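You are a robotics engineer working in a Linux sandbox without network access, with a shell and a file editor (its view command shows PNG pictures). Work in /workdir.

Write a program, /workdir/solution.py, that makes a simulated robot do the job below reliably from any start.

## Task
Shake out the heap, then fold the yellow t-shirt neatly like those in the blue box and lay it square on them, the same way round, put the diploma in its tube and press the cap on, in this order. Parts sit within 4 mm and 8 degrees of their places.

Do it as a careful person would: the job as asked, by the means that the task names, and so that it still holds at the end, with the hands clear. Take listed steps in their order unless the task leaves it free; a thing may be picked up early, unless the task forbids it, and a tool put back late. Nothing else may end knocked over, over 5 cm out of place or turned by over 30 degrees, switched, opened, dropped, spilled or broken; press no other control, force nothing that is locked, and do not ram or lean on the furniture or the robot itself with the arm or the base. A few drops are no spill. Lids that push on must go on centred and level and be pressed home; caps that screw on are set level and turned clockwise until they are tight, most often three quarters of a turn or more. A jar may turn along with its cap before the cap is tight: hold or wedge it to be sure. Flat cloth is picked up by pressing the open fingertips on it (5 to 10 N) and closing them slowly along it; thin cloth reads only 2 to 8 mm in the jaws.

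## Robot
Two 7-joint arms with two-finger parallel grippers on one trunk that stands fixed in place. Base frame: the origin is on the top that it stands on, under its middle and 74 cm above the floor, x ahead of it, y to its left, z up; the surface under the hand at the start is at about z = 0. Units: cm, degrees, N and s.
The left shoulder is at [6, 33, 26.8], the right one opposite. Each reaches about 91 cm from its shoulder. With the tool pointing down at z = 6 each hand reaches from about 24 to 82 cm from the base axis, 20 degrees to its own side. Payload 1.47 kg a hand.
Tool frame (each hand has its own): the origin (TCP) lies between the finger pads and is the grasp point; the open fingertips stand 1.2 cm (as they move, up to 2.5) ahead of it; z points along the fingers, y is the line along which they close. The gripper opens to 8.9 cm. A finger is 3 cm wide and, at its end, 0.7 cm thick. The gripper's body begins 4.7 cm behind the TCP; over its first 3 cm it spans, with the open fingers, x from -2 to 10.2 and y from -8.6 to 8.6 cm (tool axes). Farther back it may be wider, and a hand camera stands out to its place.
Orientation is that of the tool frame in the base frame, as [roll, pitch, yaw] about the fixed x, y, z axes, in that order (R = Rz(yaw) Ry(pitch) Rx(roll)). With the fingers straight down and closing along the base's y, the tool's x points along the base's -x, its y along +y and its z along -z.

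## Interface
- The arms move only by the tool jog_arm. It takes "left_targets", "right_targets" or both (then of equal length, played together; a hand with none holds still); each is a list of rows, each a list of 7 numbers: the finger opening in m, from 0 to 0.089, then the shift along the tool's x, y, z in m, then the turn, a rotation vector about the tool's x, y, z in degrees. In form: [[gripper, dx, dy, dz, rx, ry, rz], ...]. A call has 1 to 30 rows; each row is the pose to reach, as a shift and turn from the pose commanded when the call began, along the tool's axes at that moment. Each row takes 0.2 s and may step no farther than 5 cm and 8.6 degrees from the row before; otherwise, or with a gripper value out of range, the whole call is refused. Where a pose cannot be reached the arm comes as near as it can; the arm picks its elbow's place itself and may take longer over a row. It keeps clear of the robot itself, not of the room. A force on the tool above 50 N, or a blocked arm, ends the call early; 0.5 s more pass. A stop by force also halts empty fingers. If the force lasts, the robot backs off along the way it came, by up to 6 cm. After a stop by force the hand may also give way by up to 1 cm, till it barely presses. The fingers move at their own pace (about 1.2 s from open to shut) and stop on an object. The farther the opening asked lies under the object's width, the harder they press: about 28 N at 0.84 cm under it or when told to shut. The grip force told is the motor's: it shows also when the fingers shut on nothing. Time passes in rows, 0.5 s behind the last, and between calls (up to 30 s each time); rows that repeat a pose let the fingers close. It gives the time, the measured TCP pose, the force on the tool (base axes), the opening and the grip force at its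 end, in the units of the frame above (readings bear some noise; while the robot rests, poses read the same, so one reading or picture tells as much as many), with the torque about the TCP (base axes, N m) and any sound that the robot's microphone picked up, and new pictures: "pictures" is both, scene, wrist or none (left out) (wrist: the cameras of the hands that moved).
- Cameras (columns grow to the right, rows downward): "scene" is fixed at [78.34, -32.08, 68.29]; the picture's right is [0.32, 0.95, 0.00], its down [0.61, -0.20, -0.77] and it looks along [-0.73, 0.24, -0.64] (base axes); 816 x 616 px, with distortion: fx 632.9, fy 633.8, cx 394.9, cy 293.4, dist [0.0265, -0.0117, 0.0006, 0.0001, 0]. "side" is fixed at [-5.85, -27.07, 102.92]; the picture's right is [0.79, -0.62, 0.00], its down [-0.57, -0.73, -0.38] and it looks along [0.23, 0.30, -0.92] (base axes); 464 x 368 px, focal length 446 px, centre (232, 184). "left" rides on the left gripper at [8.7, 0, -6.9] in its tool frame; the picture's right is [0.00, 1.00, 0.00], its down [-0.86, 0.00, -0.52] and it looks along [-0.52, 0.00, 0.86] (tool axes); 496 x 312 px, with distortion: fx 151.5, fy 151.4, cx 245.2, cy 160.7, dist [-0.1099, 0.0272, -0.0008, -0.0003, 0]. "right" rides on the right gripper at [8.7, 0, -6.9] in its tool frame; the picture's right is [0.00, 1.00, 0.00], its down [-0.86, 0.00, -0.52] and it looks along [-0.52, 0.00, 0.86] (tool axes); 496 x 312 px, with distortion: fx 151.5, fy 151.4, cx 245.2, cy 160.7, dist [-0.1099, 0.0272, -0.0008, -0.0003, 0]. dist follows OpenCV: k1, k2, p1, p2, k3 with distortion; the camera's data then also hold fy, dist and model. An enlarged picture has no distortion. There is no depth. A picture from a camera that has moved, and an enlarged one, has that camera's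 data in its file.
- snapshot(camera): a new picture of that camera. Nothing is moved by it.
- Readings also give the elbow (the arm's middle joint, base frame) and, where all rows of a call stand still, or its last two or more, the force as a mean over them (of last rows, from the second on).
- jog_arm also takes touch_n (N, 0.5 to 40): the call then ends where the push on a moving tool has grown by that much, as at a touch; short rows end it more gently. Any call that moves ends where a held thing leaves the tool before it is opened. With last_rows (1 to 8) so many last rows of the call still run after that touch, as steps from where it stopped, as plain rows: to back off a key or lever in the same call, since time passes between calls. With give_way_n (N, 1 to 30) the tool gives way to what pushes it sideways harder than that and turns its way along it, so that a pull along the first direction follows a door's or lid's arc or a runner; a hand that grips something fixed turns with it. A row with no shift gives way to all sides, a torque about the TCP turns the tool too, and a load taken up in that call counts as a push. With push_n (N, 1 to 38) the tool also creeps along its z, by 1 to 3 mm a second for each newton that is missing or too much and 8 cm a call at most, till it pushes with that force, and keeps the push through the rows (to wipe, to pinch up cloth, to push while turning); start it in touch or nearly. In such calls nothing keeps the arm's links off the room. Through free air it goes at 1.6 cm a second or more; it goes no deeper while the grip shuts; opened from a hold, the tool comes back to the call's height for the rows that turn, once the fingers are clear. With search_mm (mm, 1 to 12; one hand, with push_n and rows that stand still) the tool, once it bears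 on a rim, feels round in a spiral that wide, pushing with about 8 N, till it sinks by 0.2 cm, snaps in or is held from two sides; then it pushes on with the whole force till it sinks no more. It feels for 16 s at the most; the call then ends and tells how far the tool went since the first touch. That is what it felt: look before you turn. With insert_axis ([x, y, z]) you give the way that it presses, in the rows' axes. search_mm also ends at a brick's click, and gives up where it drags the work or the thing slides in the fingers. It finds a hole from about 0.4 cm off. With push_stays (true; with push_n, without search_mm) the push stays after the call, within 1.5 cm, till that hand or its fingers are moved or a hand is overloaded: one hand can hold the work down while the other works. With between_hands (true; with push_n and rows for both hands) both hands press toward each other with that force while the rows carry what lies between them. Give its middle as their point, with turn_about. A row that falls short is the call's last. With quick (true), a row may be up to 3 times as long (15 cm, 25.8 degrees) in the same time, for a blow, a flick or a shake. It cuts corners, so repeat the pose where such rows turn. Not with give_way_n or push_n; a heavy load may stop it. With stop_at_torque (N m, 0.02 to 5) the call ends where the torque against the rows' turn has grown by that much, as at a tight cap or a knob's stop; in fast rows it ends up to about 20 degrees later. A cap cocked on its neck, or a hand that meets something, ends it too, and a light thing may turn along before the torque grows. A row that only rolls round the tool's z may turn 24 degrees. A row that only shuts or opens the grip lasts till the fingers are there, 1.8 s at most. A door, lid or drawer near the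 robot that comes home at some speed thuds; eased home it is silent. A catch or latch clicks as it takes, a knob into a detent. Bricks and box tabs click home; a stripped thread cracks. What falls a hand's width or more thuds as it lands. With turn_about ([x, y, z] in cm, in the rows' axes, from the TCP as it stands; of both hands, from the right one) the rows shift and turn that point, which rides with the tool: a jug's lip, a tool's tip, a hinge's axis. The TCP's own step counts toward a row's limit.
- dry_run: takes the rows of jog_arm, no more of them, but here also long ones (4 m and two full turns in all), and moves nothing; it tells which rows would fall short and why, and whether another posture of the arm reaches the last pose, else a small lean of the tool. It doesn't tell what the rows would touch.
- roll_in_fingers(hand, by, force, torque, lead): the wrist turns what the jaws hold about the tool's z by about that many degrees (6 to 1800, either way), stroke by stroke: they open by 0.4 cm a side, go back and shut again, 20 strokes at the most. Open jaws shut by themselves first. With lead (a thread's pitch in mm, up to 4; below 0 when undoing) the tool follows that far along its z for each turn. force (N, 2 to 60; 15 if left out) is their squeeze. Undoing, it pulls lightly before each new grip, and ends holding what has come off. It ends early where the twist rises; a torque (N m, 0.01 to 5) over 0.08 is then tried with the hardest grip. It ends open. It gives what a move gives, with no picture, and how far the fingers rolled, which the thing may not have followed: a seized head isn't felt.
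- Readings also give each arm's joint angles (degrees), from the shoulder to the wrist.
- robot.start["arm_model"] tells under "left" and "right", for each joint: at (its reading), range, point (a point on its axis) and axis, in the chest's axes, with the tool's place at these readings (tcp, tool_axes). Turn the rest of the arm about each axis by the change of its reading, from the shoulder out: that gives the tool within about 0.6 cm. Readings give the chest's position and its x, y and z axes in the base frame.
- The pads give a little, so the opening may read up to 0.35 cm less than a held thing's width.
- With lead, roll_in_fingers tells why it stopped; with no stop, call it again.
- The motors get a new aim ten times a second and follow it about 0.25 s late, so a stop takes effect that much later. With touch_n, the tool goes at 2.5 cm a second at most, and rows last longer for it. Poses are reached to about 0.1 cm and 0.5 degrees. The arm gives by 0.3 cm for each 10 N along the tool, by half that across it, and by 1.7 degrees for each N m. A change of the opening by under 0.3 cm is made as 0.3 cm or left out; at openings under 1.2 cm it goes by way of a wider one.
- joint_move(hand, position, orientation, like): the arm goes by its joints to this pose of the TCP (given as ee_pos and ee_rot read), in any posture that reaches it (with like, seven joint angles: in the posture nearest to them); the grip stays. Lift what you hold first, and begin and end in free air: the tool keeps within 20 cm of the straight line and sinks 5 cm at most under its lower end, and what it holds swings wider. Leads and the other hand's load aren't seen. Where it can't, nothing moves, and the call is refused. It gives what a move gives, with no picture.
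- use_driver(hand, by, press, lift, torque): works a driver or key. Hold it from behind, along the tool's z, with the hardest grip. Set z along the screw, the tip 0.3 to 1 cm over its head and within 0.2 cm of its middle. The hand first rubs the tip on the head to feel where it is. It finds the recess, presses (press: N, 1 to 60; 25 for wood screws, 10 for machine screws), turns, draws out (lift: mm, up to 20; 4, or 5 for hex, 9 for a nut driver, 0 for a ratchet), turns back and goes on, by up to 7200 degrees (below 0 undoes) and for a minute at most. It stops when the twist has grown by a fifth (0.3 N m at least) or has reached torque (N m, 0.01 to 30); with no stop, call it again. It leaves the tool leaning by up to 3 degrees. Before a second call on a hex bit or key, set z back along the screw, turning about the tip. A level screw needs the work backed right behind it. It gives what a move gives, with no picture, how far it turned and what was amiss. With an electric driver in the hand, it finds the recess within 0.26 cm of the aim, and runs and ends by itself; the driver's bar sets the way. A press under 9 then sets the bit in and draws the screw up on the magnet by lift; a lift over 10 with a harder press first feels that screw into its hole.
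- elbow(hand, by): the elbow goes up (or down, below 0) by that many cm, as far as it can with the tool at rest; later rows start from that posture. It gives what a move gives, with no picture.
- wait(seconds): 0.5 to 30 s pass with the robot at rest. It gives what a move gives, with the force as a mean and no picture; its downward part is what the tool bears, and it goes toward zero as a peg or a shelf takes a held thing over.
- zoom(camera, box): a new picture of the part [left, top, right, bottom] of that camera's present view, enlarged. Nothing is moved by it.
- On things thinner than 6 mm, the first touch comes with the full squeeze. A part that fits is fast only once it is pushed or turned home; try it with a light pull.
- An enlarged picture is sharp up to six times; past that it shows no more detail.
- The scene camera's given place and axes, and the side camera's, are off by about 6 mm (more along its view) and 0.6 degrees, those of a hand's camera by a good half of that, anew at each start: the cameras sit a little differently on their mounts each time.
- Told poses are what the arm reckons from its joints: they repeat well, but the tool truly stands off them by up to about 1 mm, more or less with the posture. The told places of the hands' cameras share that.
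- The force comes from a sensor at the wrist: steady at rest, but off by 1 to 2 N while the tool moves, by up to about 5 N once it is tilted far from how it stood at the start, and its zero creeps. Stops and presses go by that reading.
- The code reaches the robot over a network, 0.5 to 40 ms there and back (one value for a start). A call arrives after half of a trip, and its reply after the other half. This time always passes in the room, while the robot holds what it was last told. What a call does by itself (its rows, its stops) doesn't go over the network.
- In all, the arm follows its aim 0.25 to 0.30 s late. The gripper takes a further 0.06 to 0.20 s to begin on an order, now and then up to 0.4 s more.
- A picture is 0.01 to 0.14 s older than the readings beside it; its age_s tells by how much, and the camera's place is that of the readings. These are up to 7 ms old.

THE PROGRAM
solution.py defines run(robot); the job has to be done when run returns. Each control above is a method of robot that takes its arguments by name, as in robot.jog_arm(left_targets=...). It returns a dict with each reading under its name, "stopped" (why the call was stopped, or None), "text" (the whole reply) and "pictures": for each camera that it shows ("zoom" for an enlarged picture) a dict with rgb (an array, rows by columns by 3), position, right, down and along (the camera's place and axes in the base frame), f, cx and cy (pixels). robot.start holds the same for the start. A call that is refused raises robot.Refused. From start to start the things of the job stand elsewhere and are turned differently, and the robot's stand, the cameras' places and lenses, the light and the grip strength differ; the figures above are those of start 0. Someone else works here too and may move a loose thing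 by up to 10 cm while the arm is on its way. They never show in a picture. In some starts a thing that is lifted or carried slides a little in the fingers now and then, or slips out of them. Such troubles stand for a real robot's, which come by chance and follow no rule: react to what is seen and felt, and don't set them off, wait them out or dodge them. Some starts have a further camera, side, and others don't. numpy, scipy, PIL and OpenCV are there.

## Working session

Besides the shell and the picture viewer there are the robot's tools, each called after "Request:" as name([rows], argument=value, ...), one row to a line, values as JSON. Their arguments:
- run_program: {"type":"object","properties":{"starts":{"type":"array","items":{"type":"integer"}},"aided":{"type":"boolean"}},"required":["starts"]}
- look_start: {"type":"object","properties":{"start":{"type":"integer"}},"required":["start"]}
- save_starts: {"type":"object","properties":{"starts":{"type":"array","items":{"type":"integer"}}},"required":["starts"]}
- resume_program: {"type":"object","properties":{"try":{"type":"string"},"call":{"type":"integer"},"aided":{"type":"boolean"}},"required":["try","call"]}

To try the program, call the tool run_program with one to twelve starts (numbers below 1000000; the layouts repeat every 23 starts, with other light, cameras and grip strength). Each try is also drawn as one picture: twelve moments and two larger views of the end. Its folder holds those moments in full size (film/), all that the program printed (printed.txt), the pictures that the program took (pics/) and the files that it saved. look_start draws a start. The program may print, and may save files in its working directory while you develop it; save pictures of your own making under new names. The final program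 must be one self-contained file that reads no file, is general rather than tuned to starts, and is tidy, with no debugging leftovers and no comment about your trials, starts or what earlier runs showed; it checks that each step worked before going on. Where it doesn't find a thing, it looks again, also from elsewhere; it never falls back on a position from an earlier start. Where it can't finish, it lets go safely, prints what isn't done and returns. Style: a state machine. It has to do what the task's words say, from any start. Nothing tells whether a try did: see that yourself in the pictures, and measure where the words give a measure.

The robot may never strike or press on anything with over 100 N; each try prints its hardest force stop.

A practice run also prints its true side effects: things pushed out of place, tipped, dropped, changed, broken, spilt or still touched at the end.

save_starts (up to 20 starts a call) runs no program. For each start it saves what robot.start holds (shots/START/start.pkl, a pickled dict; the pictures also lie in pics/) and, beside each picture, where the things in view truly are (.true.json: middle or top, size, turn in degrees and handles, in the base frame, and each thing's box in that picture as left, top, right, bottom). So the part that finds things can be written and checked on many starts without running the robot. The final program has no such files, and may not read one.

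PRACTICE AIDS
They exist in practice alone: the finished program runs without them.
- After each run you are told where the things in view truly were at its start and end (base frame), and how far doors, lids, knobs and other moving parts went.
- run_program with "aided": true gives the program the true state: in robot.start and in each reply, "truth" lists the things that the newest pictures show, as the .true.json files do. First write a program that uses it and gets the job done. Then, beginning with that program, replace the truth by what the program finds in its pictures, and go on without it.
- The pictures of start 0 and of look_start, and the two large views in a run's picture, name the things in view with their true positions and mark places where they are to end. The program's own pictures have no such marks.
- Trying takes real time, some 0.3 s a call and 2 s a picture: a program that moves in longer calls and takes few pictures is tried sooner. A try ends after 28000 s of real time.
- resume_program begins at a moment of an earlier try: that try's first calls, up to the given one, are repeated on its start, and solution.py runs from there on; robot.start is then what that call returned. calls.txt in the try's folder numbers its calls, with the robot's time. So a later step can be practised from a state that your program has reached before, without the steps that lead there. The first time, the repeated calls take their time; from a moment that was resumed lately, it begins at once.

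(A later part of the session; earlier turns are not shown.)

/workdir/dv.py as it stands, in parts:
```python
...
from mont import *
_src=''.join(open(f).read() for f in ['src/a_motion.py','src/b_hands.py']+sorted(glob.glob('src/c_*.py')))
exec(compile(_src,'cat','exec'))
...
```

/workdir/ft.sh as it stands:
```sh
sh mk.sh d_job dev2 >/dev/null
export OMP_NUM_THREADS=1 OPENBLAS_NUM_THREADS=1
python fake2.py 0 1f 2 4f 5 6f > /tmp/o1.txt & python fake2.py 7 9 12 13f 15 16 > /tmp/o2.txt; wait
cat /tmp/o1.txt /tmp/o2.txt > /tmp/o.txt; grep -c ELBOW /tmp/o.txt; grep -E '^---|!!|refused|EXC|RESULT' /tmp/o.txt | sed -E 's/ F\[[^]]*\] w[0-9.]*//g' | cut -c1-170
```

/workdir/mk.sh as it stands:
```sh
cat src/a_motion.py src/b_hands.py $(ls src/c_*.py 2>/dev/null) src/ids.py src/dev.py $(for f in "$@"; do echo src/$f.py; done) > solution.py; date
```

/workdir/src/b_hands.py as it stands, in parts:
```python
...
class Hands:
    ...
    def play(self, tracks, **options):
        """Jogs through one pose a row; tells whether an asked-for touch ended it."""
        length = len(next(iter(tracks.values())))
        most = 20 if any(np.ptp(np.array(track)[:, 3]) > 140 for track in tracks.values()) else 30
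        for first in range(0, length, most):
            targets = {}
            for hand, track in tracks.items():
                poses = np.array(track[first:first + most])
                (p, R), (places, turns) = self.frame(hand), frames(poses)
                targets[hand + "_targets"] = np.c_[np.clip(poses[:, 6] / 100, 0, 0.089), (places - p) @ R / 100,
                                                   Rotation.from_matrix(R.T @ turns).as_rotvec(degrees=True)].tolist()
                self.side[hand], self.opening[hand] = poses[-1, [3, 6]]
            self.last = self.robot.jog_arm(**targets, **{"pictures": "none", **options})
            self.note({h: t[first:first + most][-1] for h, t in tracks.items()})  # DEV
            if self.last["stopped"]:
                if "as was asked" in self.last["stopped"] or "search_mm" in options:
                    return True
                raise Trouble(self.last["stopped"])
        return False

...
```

```bash
cd /workdir && python - <<'E'
s=open('src/b_hands.py').read()
s=s.replace("""        most = 20 if any(np.ptp(np.array(track)[:, 3]) > 140 for track in tracks.values()) else 30
""","""        most = 20 if length and any(np.ptp(np.array(track)[:, 3]) > 140 for track in tracks.values()) else 30
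""")
open('src/b_hands.py','w').write(s)
E
sh ft.sh
```

```text
72
--- 0
[86.8|5] spread l:[15.2,14.8,1.6] [9,13,-7] r:[36.0,9.2,1.4] [-38,10,13]   !!right=1.9
   refused [268.6, -2.4, 3.3, 3.3] [{'left': [15.6, 16.2, 13.0], 'right': [36.4, 10.6, 13.0]}, {'right': [24.0, -10.0, 39.8]}, {'left': [44.0, 22.0, 28.0]}]
   refused [365.5, -3.5, 2.0, 3.3] [{'left': [15.6, 16.2, 13.0], 'right': [36.4, 10.6, 13.0]}, {'left': [44.0, 22.0, 28.0]}, {'right': [24.0, -10.0, 39.8]}]
   refused [240.4, -2.0, 2.7, 3.3] [{'left': [15.6, 16.2, 13.0], 'right': [36.4, 10.6, 13.0]}, {'right': [36.4, 10.6, 22.0], 'left': [15.6, 16.2, 22.0]}, {'right': [24.0,
   refused [177.6, -0.6, 0.5, 3.3] [{'left': [15.6, 16.2, 13.0], 'right': [36.4, 10.6, 13.0]}, {'right': [36.4, 10.6, 22.0], 'left': [15.6, 16.2, 22.0]}, {'left': [44.0, 
   refused [382.1, -3.8, 3.3, 3.3] [{'left': [15.6, 16.2, 13.0], 'right': [36.4, 10.6, 13.0]}, {'right': [21.0, -9.2, 39.8]}, {'left': [44.0, 22.0, 28.0]}]
   refused [365.6, -3.5, 2.0, 3.3] [{'left': [15.6, 16.2, 13.0], 'right': [36.4, 10.6, 13.0]}, {'left': [44.0, 22.0, 28.0]}, {'right': [21.0, -9.2, 39.8]}]
   refused [402.9, -3.9, 2.7, 3.3] [{'left': [15.6, 16.2, 13.0], 'right': [36.4, 10.6, 13.0]}, {'right': [36.4, 10.6, 22.0], 'left': [15.6, 16.2, 22.0]}, {'right': [21.0,
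   refused [177.3, -0.6, 0.5, 3.3] [{'left': [15.6, 16.2, 13.0], 'right': [36.4, 10.6, 13.0]}, {'right': [36.4, 10.6, 22.0], 'left': [15.6, 16.2, 22.0]}, {'left': [44.0, 
EXC Trouble('no clear way for the arms') [('fold_sides', 950), ('see_shirt', 757), ('look', 751), ('first_that_works', 698)]
--- 1f
[82.3|12] spread l:[37.2,8.9,1.7] [-162,13,14] r:[14.0,15.1,1.8] [-46,8,29]   !!arms=-0.1
[83.0|12] spread l:[37.2,8.9,1.7] [-162,13,14] r:[14.0,15.1,1.8] [-46,8,29]   !!left=1.3 !!arms=0.9
[84.1|12] spread l:[37.6,10.3,5.4] [-162,11,9] r:[14.4,16.5,5.5] [-46,6,24]   !!arms=-0.3
[89.2|12] look l:[44.0,22.0,28.0] [-90,0,0] r:[24.0,-10.0,40.2] [90,0,-15] [3.0, 3.2, 3.3, 3.3]  !!arms=-1.9
[107.0|14] pinch l:[8.0,12.7,1.2] [76,8,-14] r:[3.1,-16.5,0.8] [68,6,15]   !!right=1.5
[108.3|14] pinch l:[8.0,12.7,1.2] [76,8,-14] r:[3.1,-16.5,0.8] [68,6,15]   !!right=1.8
[110.7|14] fold_over l:[10.3,12.2,4.4] [76,6,-10] r:[5.0,-17.0,3.9] [66,5,10]   !!left=1.9
   RESULT [-0.  -0.  -0.  16.7 20.7]
--- 2
[84.2|20] spread l:[14.2,14.4,1.6] [11,13,-6] r:[35.5,9.9,1.4] [-35,9,13]   !!right=1.3
   refused [194.5, -1.5, 3.0, 3.3] [{'left': [14.5, 15.9, 13.0], 'right': [35.8, 11.4, 13.0]}, {'right': [24.0, -10.0, 39.8]}, {'left': [44.0, 22.0, 28.0]}]
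   refused [409.8, -4.0, 1.8, 3.3] [{'left': [14.5, 15.9, 13.0], 'right': [35.8, 11.4, 13.0]}, {'left': [44.0, 22.0, 28.0]}, {'right': [24.0, -10.0, 39.8]}]
   refused [230.6, -1.9, 3.0, 3.3] [{'left': [14.5, 15.9, 13.0], 'right': [35.8, 11.4, 13.0]}, {'right': [35.8, 11.4, 22.0], 'left': [14.5, 15.9, 22.0]}, {'right': [24.0,
   refused [283.9, -1.5, -0.0, 3.3] [{'left': [14.5, 15.9, 13.0], 'right': [35.8, 11.4, 13.0]}, {'right': [35.8, 11.4, 22.0], 'left': [14.5, 15.9, 22.0]}, {'left': [44.0,
   refused [316.0, -3.0, 3.0, 3.3] [{'left': [14.5, 15.9, 13.0], 'right': [35.8, 11.4, 13.0]}, {'right': [21.0, -9.2, 39.8]}, {'left': [44.0, 22.0, 28.0]}]
   refused [409.5, -4.0, 1.8, 3.3] [{'left': [14.5, 15.9, 13.0], 'right': [35.8, 11.4, 13.0]}, {'left': [44.0, 22.0, 28.0]}, {'right': [21.0, -9.2, 39.8]}]
   refused [371.1, -3.6, 3.0, 3.3] [{'left': [14.5, 15.9, 13.0], 'right': [35.8, 11.4, 13.0]}, {'right': [35.8, 11.4, 22.0], 'left': [14.5, 15.9, 22.0]}, {'right': [21.0,
   refused [283.7, -1.5, -0.0, 3.3] [{'left': [14.5, 15.9, 13.0], 'right': [35.8, 11.4, 13.0]}, {'right': [35.8, 11.4, 22.0], 'left': [14.5, 15.9, 22.0]}, {'left': [44.0,
EXC Trouble('no clear way for the arms') [('fold_sides', 950), ('see_shirt', 757), ('look', 751), ('first_that_works', 698)]
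--- 4f
[76.4|26] spread l:[27.5,-27.1,39.0] [-145,3,10] r:[4.2,-21.1,39.2] [-49,3,10]   !!missl=1.9
[77.7|26] spread l:[27.1,-26.9,32.8] [-161,-3,0] MISS0.7 r:[4.2,-21.1,33.3] [-49,4,14]   !!missl=1.5
[83.9|26] spread l:[25.4,9.3,0.8] [-198,53,-88] MISS11.9 r:[13.9,15.1,1.9] [-49,8,29]   !!missl=-67.4 !!left=-8.8 !!arms=-8.2
[84.6|26] spread l:[25.4,9.3,0.8] [-198,53,-88] r:[13.9,15.1,1.9] [-49,8,29]   !!left=-8.7 !!arms=-5.9
[88.7|27] spread l:[28.1,11.0,1.3] [-198,53,-89] MISS10.4 r:[14.3,16.5,5.6] [-49,6,24]   !!missl=-54.1 !!left=-8.6 !!arms=-7.4
   refused [32902.3, 14.4, -80.8, 3.3] [{'left': [28.1, 11.0, 13.0], 'right': [14.3, 16.5, 13.0]}, {'right': [24.0, -10.0, 39.8], 'left': [44.0, 22.0, 28.0]}]
   refused [33115.6, 12.1, -81.4, 3.3] [{'left': [28.1, 11.0, 13.0], 'right': [14.3, 16.5, 13.0]}, {'left': [44.0, 22.0, 28.0]}, {'right': [24.0, -10.0, 39.8]}]
   refused [33115.6, 13.8, -81.4, 3.3] [{'left': [28.1, 11.0, 13.0], 'right': [14.3, 16.5, 13.0]}, {'right': [24.0, -10.0, 39.8]}, {'left': [44.0, 22.0, 28.0]}]
   refused [68056.4, 14.4, -103.4, 3.3] [{'left': [28.1, 11.0, 13.0], 'right': [14.3, 16.5, 13.0]}, {'right': [14.3, 16.5, 22.0], 'left': [28.1, 11.0, 22.0]}, {'right': [
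   refused [67712.8, 14.4, -103.4, 3.3] [{'left': [28.1, 11.0, 13.0], 'right': [14.3, 16.5, 13.0]}, {'right': [14.3, 16.5, 22.0], 'left': [28.1, 11.0, 22.0]}, {'left': [4
   refused [67712.8, 14.4, -103.4, 3.3] [{'left': [28.1, 11.0, 13.0], 'right': [14.3, 16.5, 13.0]}, {'right': [14.3, 16.5, 22.0], 'left': [28.1, 11.0, 22.0]}, {'right': [
   refused [32901.8, 14.4, -80.8, 3.3] [{'left': [28.1, 11.0, 13.0], 'right': [14.3, 16.5, 13.0]}, {'right': [21.0, -9.2, 39.8], 'left': [44.0, 22.0, 28.0]}]
   refused [33115.1, 13.7, -81.4, 3.3] [{'left': [28.1, 11.0, 13.0], 'right': [14.3, 16.5, 13.0]}, {'left': [44.0, 22.0, 28.0]}, {'right': [21.0, -9.2, 39.8]}]
   refused [33115.1, 14.4, -81.4, 3.3] [{'left': [28.1, 11.0, 13.0], 'right': [14.3, 16.5, 13.0]}, {'right': [21.0, -9.2, 39.8]}, {'left': [44.0, 22.0, 28.0]}]
   refused [67712.3, 14.4, -103.4, 3.3] [{'left': [28.1, 11.0, 13.0], 'right': [14.3, 16.5, 13.0]}, {'right': [14.3, 16.5, 22.0], 'left': [28.1, 11.0, 22.0]}, {'right': [
   refused [67712.3, 14.4, -103.4, 3.3] [{'left': [28.1, 11.0, 13.0], 'right': [14.3, 16.5, 13.0]}, {'right': [14.3, 16.5, 22.0], 'left': [28.1, 11.0, 22.0]}, {'left': [4
   refused [67712.3, 14.4, -103.4, 3.3] [{'left': [28.1, 11.0, 13.0], 'right': [14.3, 16.5, 13.0]}, {'right': [14.3, 16.5, 22.0], 'left': [28.1, 11.0, 22.0]}, {'right': [
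EXC Trouble('no clear way for the arms') [('fold_sides', 950), ('see_shirt', 757), ('look', 751), ('first_that_works', 698)]
--- 5
[86.6|33] spread l:[15.2,14.8,1.4] [-6,4,-7] r:[36.1,9.2,1.5] [129,6,13]   !!right=1.4
[92.6|33] look l:[44.0,22.0,28.0] [30,0,0] r:[24.0,-10.0,40.2] [90,0,-15] [17.0, 0.9, 3.3, 3.3]  !!arms=0.7
   refused [320.2, 5.5, -2.8, 3.2] [{'left': [26.6, 7.1, 13.0], 'right': [19.3, -21.2, 13.0]}, {'right': [24.0, -10.0, 39.8], 'left': [44.0, 22.0, 28.0]}]
   refused [320.2, 6.8, -2.8, 3.2] [{'left': [26.6, 7.1, 13.0], 'right': [19.3, -21.2, 13.0]}, {'left': [44.0, 22.0, 28.0]}, {'right': [24.0, -10.0, 39.8]}]
   refused [320.2, 6.8, -2.8, 3.2] [{'left': [26.6, 7.1, 13.0], 'right': [19.3, -21.2, 13.0]}, {'right': [24.0, -10.0, 39.8]}, {'left': [44.0, 22.0, 28.0]}]
   refused [309.0, 4.3, -2.8, 3.2] [{'left': [26.6, 7.1, 13.0], 'right': [19.3, -21.2, 13.0]}, {'right': [19.3, -21.2, 22.0], 'left': [26.6, 7.1, 22.0]}, {'right': [24.0,
   refused [309.0, 4.3, -2.8, 3.2] [{'left': [26.6, 7.1, 13.0], 'right': [19.3, -21.2, 13.0]}, {'right': [19.3, -21.2, 22.0], 'left': [26.6, 7.1, 22.0]}, {'left': [44.0, 
   refused [314.8, 1.3, -2.8, 3.2] [{'left': [26.6, 7.1, 13.0], 'right': [19.3, -21.2, 13.0]}, {'right': [19.3, -21.2, 22.0], 'left': [26.6, 7.1, 22.0]}, {'right': [24.0,
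   refused [320.2, 5.5, -2.8, 3.2] [{'left': [26.6, 7.1, 13.0], 'right': [19.3, -21.2, 13.0]}, {'right': [21.0, -9.2, 39.8], 'left': [44.0, 22.0, 28.0]}]
   refused [320.2, 6.8, -2.8, 3.2] [{'left': [26.6, 7.1, 13.0], 'right': [19.3, -21.2, 13.0]}, {'left': [44.0, 22.0, 28.0]}, {'right': [21.0, -9.2, 39.8]}]
   refused [320.2, 6.8, -2.8, 3.2] [{'left': [26.6, 7.1, 13.0], 'right': [19.3, -21.2, 13.0]}, {'right': [21.0, -9.2, 39.8]}, {'left': [44.0, 22.0, 28.0]}]
   refused [309.0, 4.3, -2.8, 3.2] [{'left': [26.6, 7.1, 13.0], 'right': [19.3, -21.2, 13.0]}, {'right': [19.3, -21.2, 22.0], 'left': [26.6, 7.1, 22.0]}, {'right': [21.0,
   refused [309.0, 4.3, -2.8, 3.2] [{'left': [26.6, 7.1, 13.0], 'right': [19.3, -21.2, 13.0]}, {'right': [19.3, -21.2, 22.0], 'left': [26.6, 7.1, 22.0]}, {'left': [44.0, 
   refused [315.4, 1.2, -2.8, 3.2] [{'left': [26.6, 7.1, 13.0], 'right': [19.3, -21.2, 13.0]}, {'right': [19.3, -21.2, 22.0], 'left': [26.6, 7.1, 22.0]}, {'right': [21.0,
EXC Trouble('no clear way for the arms') [('fold_sides', 962), ('see_shirt', 757), ('look', 751), ('first_that_works', 698)]
--- 6f
[83.3|40] spread l:[37.2,8.9,1.7] [-163,13,13] r:[14.0,15.1,1.9] [-47,8,29]   !!arms=-1.0
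[84.0|41] spread l:[37.2,8.9,1.7] [-163,13,13] r:[14.0,15.1,1.9] [-47,8,29]   !!arms=0.1
[85.1|41] spread l:[37.6,10.3,5.4] [-163,11,9] r:[14.4,16.5,5.5] [-47,6,24]   !!arms=-1.1
[90.4|41] look l:[44.0,22.0,28.4] [-90,11,-11] r:[24.0,-10.0,40.2] [90,0,-15] [2.9, 3.0, 3.3, 3.3]  !!arms=-2.0
[97.3|42] fold_over l:[31.5,10.2,1.5] [-104,-28,-1] r:[21.5,-20.0,1.6] [76,-31,20]   !!left=1.9
[98.0|42] fold_over r:[21.5,-20.0,1.6] [76,-31,20] l:[31.5,10.2,1.5] [-104,-28,-1]   !!left=1.9
[123.9|44] fold_over l:[29.6,5.6,3.3] [-6,21,32] r:[19.1,8.6,3.0] [164,0,28]   !!arms=1.4
[124.6|44] fold_over r:[19.1,8.6,3.0] [164,0,28] l:[29.6,5.6,3.3] [-6,21,32]   !!arms=1.4
[125.9|44] fold_over l:[30.1,7.0,7.2] [-6,18,23] r:[19.5,10.1,6.7] [164,-3,19]   !!arms=1.6
[142.2|45] stack r:[-9.5,-13.8,31.6] [134,0,-7]   !!right=1.8
[147.1|45] stack r:[-28.0,3.2,25.8] [179,-12,-11]   !!right=1.8
   RESULT [ 0.  -0.   0.1 17.  20.9]
--- 7
   refused [255.2, -2.3, 3.3, 3.3] [{'left': [15.5, 16.2, 13.0], 'right': [36.5, 10.6, 13.0]}, {'right': [24.0, -10.0, 39.8]}, {'left': [44.0, 22.0, 28.0]}]
   refused [355.1, -3.4, 1.7, 3.3] [{'left': [15.5, 16.2, 13.0], 'right': [36.5, 10.6, 13.0]}, {'left': [44.0, 22.0, 28.0]}, {'right': [24.0, -10.0, 39.8]}]
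   refused [235.0, -1.9, 3.3, 3.3] [{'left': [15.5, 16.2, 13.0], 'right': [36.5, 10.6, 13.0]}, {'right': [36.5, 10.6, 22.0], 'left': [15.5, 16.2, 22.0]}, {'right': [24.0,
   refused [113.3, -0.3, 3.3, 3.3] [{'left': [15.5, 16.2, 13.0], 'right': [36.5, 10.6, 13.0]}, {'right': [36.5, 10.6, 22.0], 'left': [15.5, 16.2, 22.0]}, {'left': [44.0, 
   refused [371.5, -3.7, 3.3, 3.3] [{'left': [15.5, 16.2, 13.0], 'right': [36.5, 10.6, 13.0]}, {'right': [21.0, -9.2, 39.8]}, {'left': [44.0, 22.0, 28.0]}]
   refused [355.2, -3.4, 1.7, 3.3] [{'left': [15.5, 16.2, 13.0], 'right': [36.5, 10.6, 13.0]}, {'left': [44.0, 22.0, 28.0]}, {'right': [21.0, -9.2, 39.8]}]
   refused [367.1, -3.6, 3.3, 3.3] [{'left': [15.5, 16.2, 13.0], 'right': [36.5, 10.6, 13.0]}, {'right': [36.5, 10.6, 22.0], 'left': [15.5, 16.2, 22.0]}, {'right': [21.0,
   refused [113.1, -0.3, 3.3, 3.3] [{'left': [15.5, 16.2, 13.0], 'right': [36.5, 10.6, 13.0]}, {'right': [36.5, 10.6, 22.0], 'left': [15.5, 16.2, 22.0]}, {'left': [44.0, 
EXC Trouble('no clear way for the arms') [('fold_sides', 950), ('see_shirt', 757), ('look', 751), ('first_that_works', 698)]
--- 9
[90.3|12] look l:[44.0,22.0,28.0] [30,0,0] r:[24.0,-10.0,40.2] [90,0,-15] [24.9, 0.8, 3.3, 3.3]  !!arms=0.7
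[107.2|14] pinch l:[8.4,13.1,1.2] [74,8,-14] r:[2.2,-18.3,0.9] [74,4,15]   !!missr=2.0 !!right=1.8
[112.0|14] fold_over l:[21.7,9.3,1.3] [74,34,-9] r:[13.4,-21.7,1.3] [74,34,-9]   !!missr=1.7
[120.8|15] pinch r:[16.7,-19.2,1.3] [-6,16,-2] [2.9, 5.0, 99.0, 2.8]  !!missr=1.9
   RESULT [-0.  -0.   0.1 16.9 20.9]
--- 12
[87.5|21] spread l:[15.1,14.8,1.6] [8,13,-7] r:[36.1,9.2,1.4] [-37,10,13]   !!right=1.9
   refused [253.1, -2.3, 3.3, 3.3] [{'left': [15.5, 16.2, 13.0], 'right': [36.5, 10.6, 13.0]}, {'right': [24.0, -10.0, 39.8]}, {'left': [44.0, 22.0, 28.0]}]
   refused [365.4, -3.5, 1.8, 3.3] [{'left': [15.5, 16.2, 13.0], 'right': [36.5, 10.6, 13.0]}, {'left': [44.0, 22.0, 28.0]}, {'right': [24.0, -10.0, 39.8]}]
   refused [220.0, -1.7, 3.3, 3.3] [{'left': [15.5, 16.2, 13.0], 'right': [36.5, 10.6, 13.0]}, {'right': [36.5, 10.6, 22.0], 'left': [15.5, 16.2, 22.0]}, {'right': [24.0,
   refused [219.8, -1.4, 0.7, 3.3] [{'left': [15.5, 16.2, 13.0], 'right': [36.5, 10.6, 13.0]}, {'right': [36.5, 10.6, 22.0], 'left': [15.5, 16.2, 22.0]}, {'left': [44.0, 
   refused [371.1, -3.7, 3.3, 3.3] [{'left': [15.5, 16.2, 13.0], 'right': [36.5, 10.6, 13.0]}, {'right': [21.0, -9.2, 39.8]}, {'left': [44.0, 22.0, 28.0]}]
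   refused [365.5, -3.5, 1.8, 3.3] [{'left': [15.5, 16.2, 13.0], 'right': [36.5, 10.6, 13.0]}, {'left': [44.0, 22.0, 28.0]}, {'right': [21.0, -9.2, 39.8]}]
   refused [381.6, -3.7, 3.3, 3.3] [{'left': [15.5, 16.2, 13.0], 'right': [36.5, 10.6, 13.0]}, {'right': [36.5, 10.6, 22.0], 'left': [15.5, 16.2, 22.0]}, {'right': [21.0,
   refused [219.5, -1.4, 0.7, 3.3] [{'left': [15.5, 16.2, 13.0], 'right': [36.5, 10.6, 13.0]}, {'right': [36.5, 10.6, 22.0], 'left': [15.5, 16.2, 22.0]}, {'left': [44.0, 
EXC Trouble('no clear way for the arms') [('fold_sides', 950), ('see_shirt', 757), ('look', 751), ('first_that_works', 698)]
--- 13f
[81.7|27] spread l:[21.7,5.4,-1.0] [-209,18,-97] MISS16.1 r:[14.2,15.0,1.8] [-44,8,29]   !!missl=-70.6 !!left=-8.6 !!arms=-7.5
[82.4|27] spread l:[21.7,5.4,-1.0] [-209,18,-97] r:[14.2,15.0,1.8] [-44,8,29]   !!left=-8.6 !!arms=-2.3
[87.1|27] spread l:[23.0,4.5,-0.7] [-213,6,-98] MISS16.8 r:[14.6,16.5,5.5] [-44,6,24]   !!missl=-61.0 !!left=-8.3 !!arms=-3.2
   refused [36018.2, 14.3, -87.2, 3.1] [{'left': [23.0, 4.5, 13.0], 'right': [14.6, 16.5, 13.0]}, {'right': [24.0, -10.0, 39.8], 'left': [44.0, 22.0, 28.0]}]
   refused [35984.6, 11.1, -87.1, 3.1] [{'left': [23.0, 4.5, 13.0], 'right': [14.6, 16.5, 13.0]}, {'left': [44.0, 22.0, 28.0]}, {'right': [24.0, -10.0, 39.8]}]
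   refused [35984.6, 17.7, -87.1, 3.1] [{'left': [23.0, 4.5, 13.0], 'right': [14.6, 16.5, 13.0]}, {'right': [24.0, -10.0, 39.8]}, {'left': [44.0, 22.0, 28.0]}]
   refused [65242.4, 18.7, -99.7, 3.2] [{'left': [23.0, 4.5, 13.0], 'right': [14.6, 16.5, 13.0]}, {'right': [14.6, 16.5, 22.0], 'left': [23.0, 4.5, 22.0]}, {'right': [24.
   refused [65324.4, 18.5, -99.9, 3.2] [{'left': [23.0, 4.5, 13.0], 'right': [14.6, 16.5, 13.0]}, {'right': [14.6, 16.5, 22.0], 'left': [23.0, 4.5, 22.0]}, {'left': [44.0
   refused [65324.4, 19.3, -99.9, 3.2] [{'left': [23.0, 4.5, 13.0], 'right': [14.6, 16.5, 13.0]}, {'right': [14.6, 16.5, 22.0], 'left': [23.0, 4.5, 22.0]}, {'right': [24.
   refused [36017.8, 14.5, -87.2, 3.2] [{'left': [23.0, 4.5, 13.0], 'right': [14.6, 16.5, 13.0]}, {'right': [21.0, -9.2, 39.8], 'left': [44.0, 22.0, 28.0]}]
   refused [35984.1, 12.0, -87.1, 3.2] [{'left': [23.0, 4.5, 13.0], 'right': [14.6, 16.5, 13.0]}, {'left': [44.0, 22.0, 28.0]}, {'right': [21.0, -9.2, 39.8]}]
   refused [35984.1, 17.7, -87.1, 3.2] [{'left': [23.0, 4.5, 13.0], 'right': [14.6, 16.5, 13.0]}, {'right': [21.0, -9.2, 39.8]}, {'left': [44.0, 22.0, 28.0]}]
   refused [65323.9, 19.3, -99.9, 3.2] [{'left': [23.0, 4.5, 13.0], 'right': [14.6, 16.5, 13.0]}, {'right': [14.6, 16.5, 22.0], 'left': [23.0, 4.5, 22.0]}, {'right': [21.
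   refused [65323.9, 18.8, -99.9, 3.2] [{'left': [23.0, 4.5, 13.0], 'right': [14.6, 16.5, 13.0]}, {'right': [14.6, 16.5, 22.0], 'left': [23.0, 4.5, 22.0]}, {'left': [44.0
   refused [65323.9, 19.3, -99.9, 3.2] [{'left': [23.0, 4.5, 13.0], 'right': [14.6, 16.5, 13.0]}, {'right': [14.6, 16.5, 22.0], 'left': [23.0, 4.5, 22.0]}, {'right': [21.
EXC Trouble('no clear way for the arms') [('fold_sides', 950), ('see_shirt', 757), ('look', 751), ('first_that_works', 698)]
--- 15
[93.8|35] look l:[44.0,22.0,28.0] [30,0,0] r:[24.0,-10.0,40.2] [90,0,-15] [56.6, 0.3, 3.3, 3.3]  !!arms=0.3
[104.3|35] fold_over l:[27.2,7.9,5.6] [-106,-35,10] r:[18.6,-19.5,5.9] [74,-21,17]   !!missr=1.6
   refused [312.0, 4.1, -2.8, 2.9] [{'left': [27.2, 7.9, 13.0], 'right': [18.6, -19.5, 13.0]}, {'right': [24.0, -10.0, 39.8], 'left': [44.0, 22.0, 28.0]}]
   refused [312.0, 5.1, -2.8, 2.9] [{'left': [27.2, 7.9, 13.0], 'right': [18.6, -19.5, 13.0]}, {'left': [44.0, 22.0, 28.0]}, {'right': [24.0, -10.0, 39.8]}]
   refused [312.0, 5.1, -2.8, 2.9] [{'left': [27.2, 7.9, 13.0], 'right': [18.6, -19.5, 13.0]}, {'right': [24.0, -10.0, 39.8]}, {'left': [44.0, 22.0, 28.0]}]
   refused [304.6, 3.4, -2.8, 2.9] [{'left': [27.2, 7.9, 13.0], 'right': [18.6, -19.5, 13.0]}, {'right': [18.6, -19.5, 22.0], 'left': [27.2, 7.9, 22.0]}, {'right': [24.0,
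   refused [304.6, 3.4, -2.8, 2.9] [{'left': [27.2, 7.9, 13.0], 'right': [18.6, -19.5, 13.0]}, {'right': [18.6, -19.5, 22.0], 'left': [27.2, 7.9, 22.0]}, {'left': [44.0, 
   refused [307.2, 1.9, -2.8, 2.9] [{'left': [27.2, 7.9, 13.0], 'right': [18.6, -19.5, 13.0]}, {'right': [18.6, -19.5, 22.0], 'left': [27.2, 7.9, 22.0]}, {'right': [24.0,
   refused [312.0, 4.1, -2.8, 2.9] [{'left': [27.2, 7.9, 13.0], 'right': [18.6, -19.5, 13.0]}, {'right': [21.0, -9.2, 39.8], 'left': [44.0, 22.0, 28.0]}]
   refused [312.0, 5.1, -2.8, 2.9] [{'left': [27.2, 7.9, 13.0], 'right': [18.6, -19.5, 13.0]}, {'left': [44.0, 22.0, 28.0]}, {'right': [21.0, -9.2, 39.8]}]
   refused [312.0, 5.1, -2.8, 2.9] [{'left': [27.2, 7.9, 13.0], 'right': [18.6, -19.5, 13.0]}, {'right': [21.0, -9.2, 39.8]}, {'left': [44.0, 22.0, 28.0]}]
   refused [304.6, 3.4, -2.8, 2.9] [{'left': [27.2, 7.9, 13.0], 'right': [18.6, -19.5, 13.0]}, {'right': [18.6, -19.5, 22.0], 'left': [27.2, 7.9, 22.0]}, {'right': [21.0,
   refused [304.6, 3.4, -2.8, 2.9] [{'left': [27.2, 7.9, 13.0], 'right': [18.6, -19.5, 13.0]}, {'right': [18.6, -19.5, 22.0], 'left': [27.2, 7.9, 22.0]}, {'left': [44.0, 
   refused [307.6, 1.8, -2.8, 2.9] [{'left': [27.2, 7.9, 13.0], 'right': [18.6, -19.5, 13.0]}, {'right': [18.6, -19.5, 22.0], 'left': [27.2, 7.9, 22.0]}, {'right': [21.0,
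EXC Trouble('no clear way for the arms') [('fold_sides', 962), ('see_shirt', 757), ('look', 751), ('first_that_works', 698)]
--- 16
[88.8|42] look l:[44.0,22.0,28.0] [30,0,0] r:[24.0,-10.0,40.2] [90,0,-15] [6.2, 1.6, 2.9, 3.3]  !!arms=1.5
[99.7|43] fold_over l:[31.4,8.5,5.3] [-108,-24,8] r:[19.8,-20.9,5.7] [82,-22,19]   !!missr=1.8
[128.0|45] fold_over l:[29.2,7.6,3.1] [-14,19,31] r:[18.5,10.2,3.1] [156,-2,30]   !!arms=1.3
[128.7|45] fold_over r:[18.5,10.2,3.1] [156,-2,30] l:[29.2,7.6,3.1] [-14,19,31]   !!arms=1.3
[130.0|45] fold_over l:[29.6,9.0,7.1] [-14,17,22] r:[18.9,11.7,6.7] [166,-4,18]   !!arms=1.5
   RESULT [ 0.  -0.   0.1 16.7 20.6]
```

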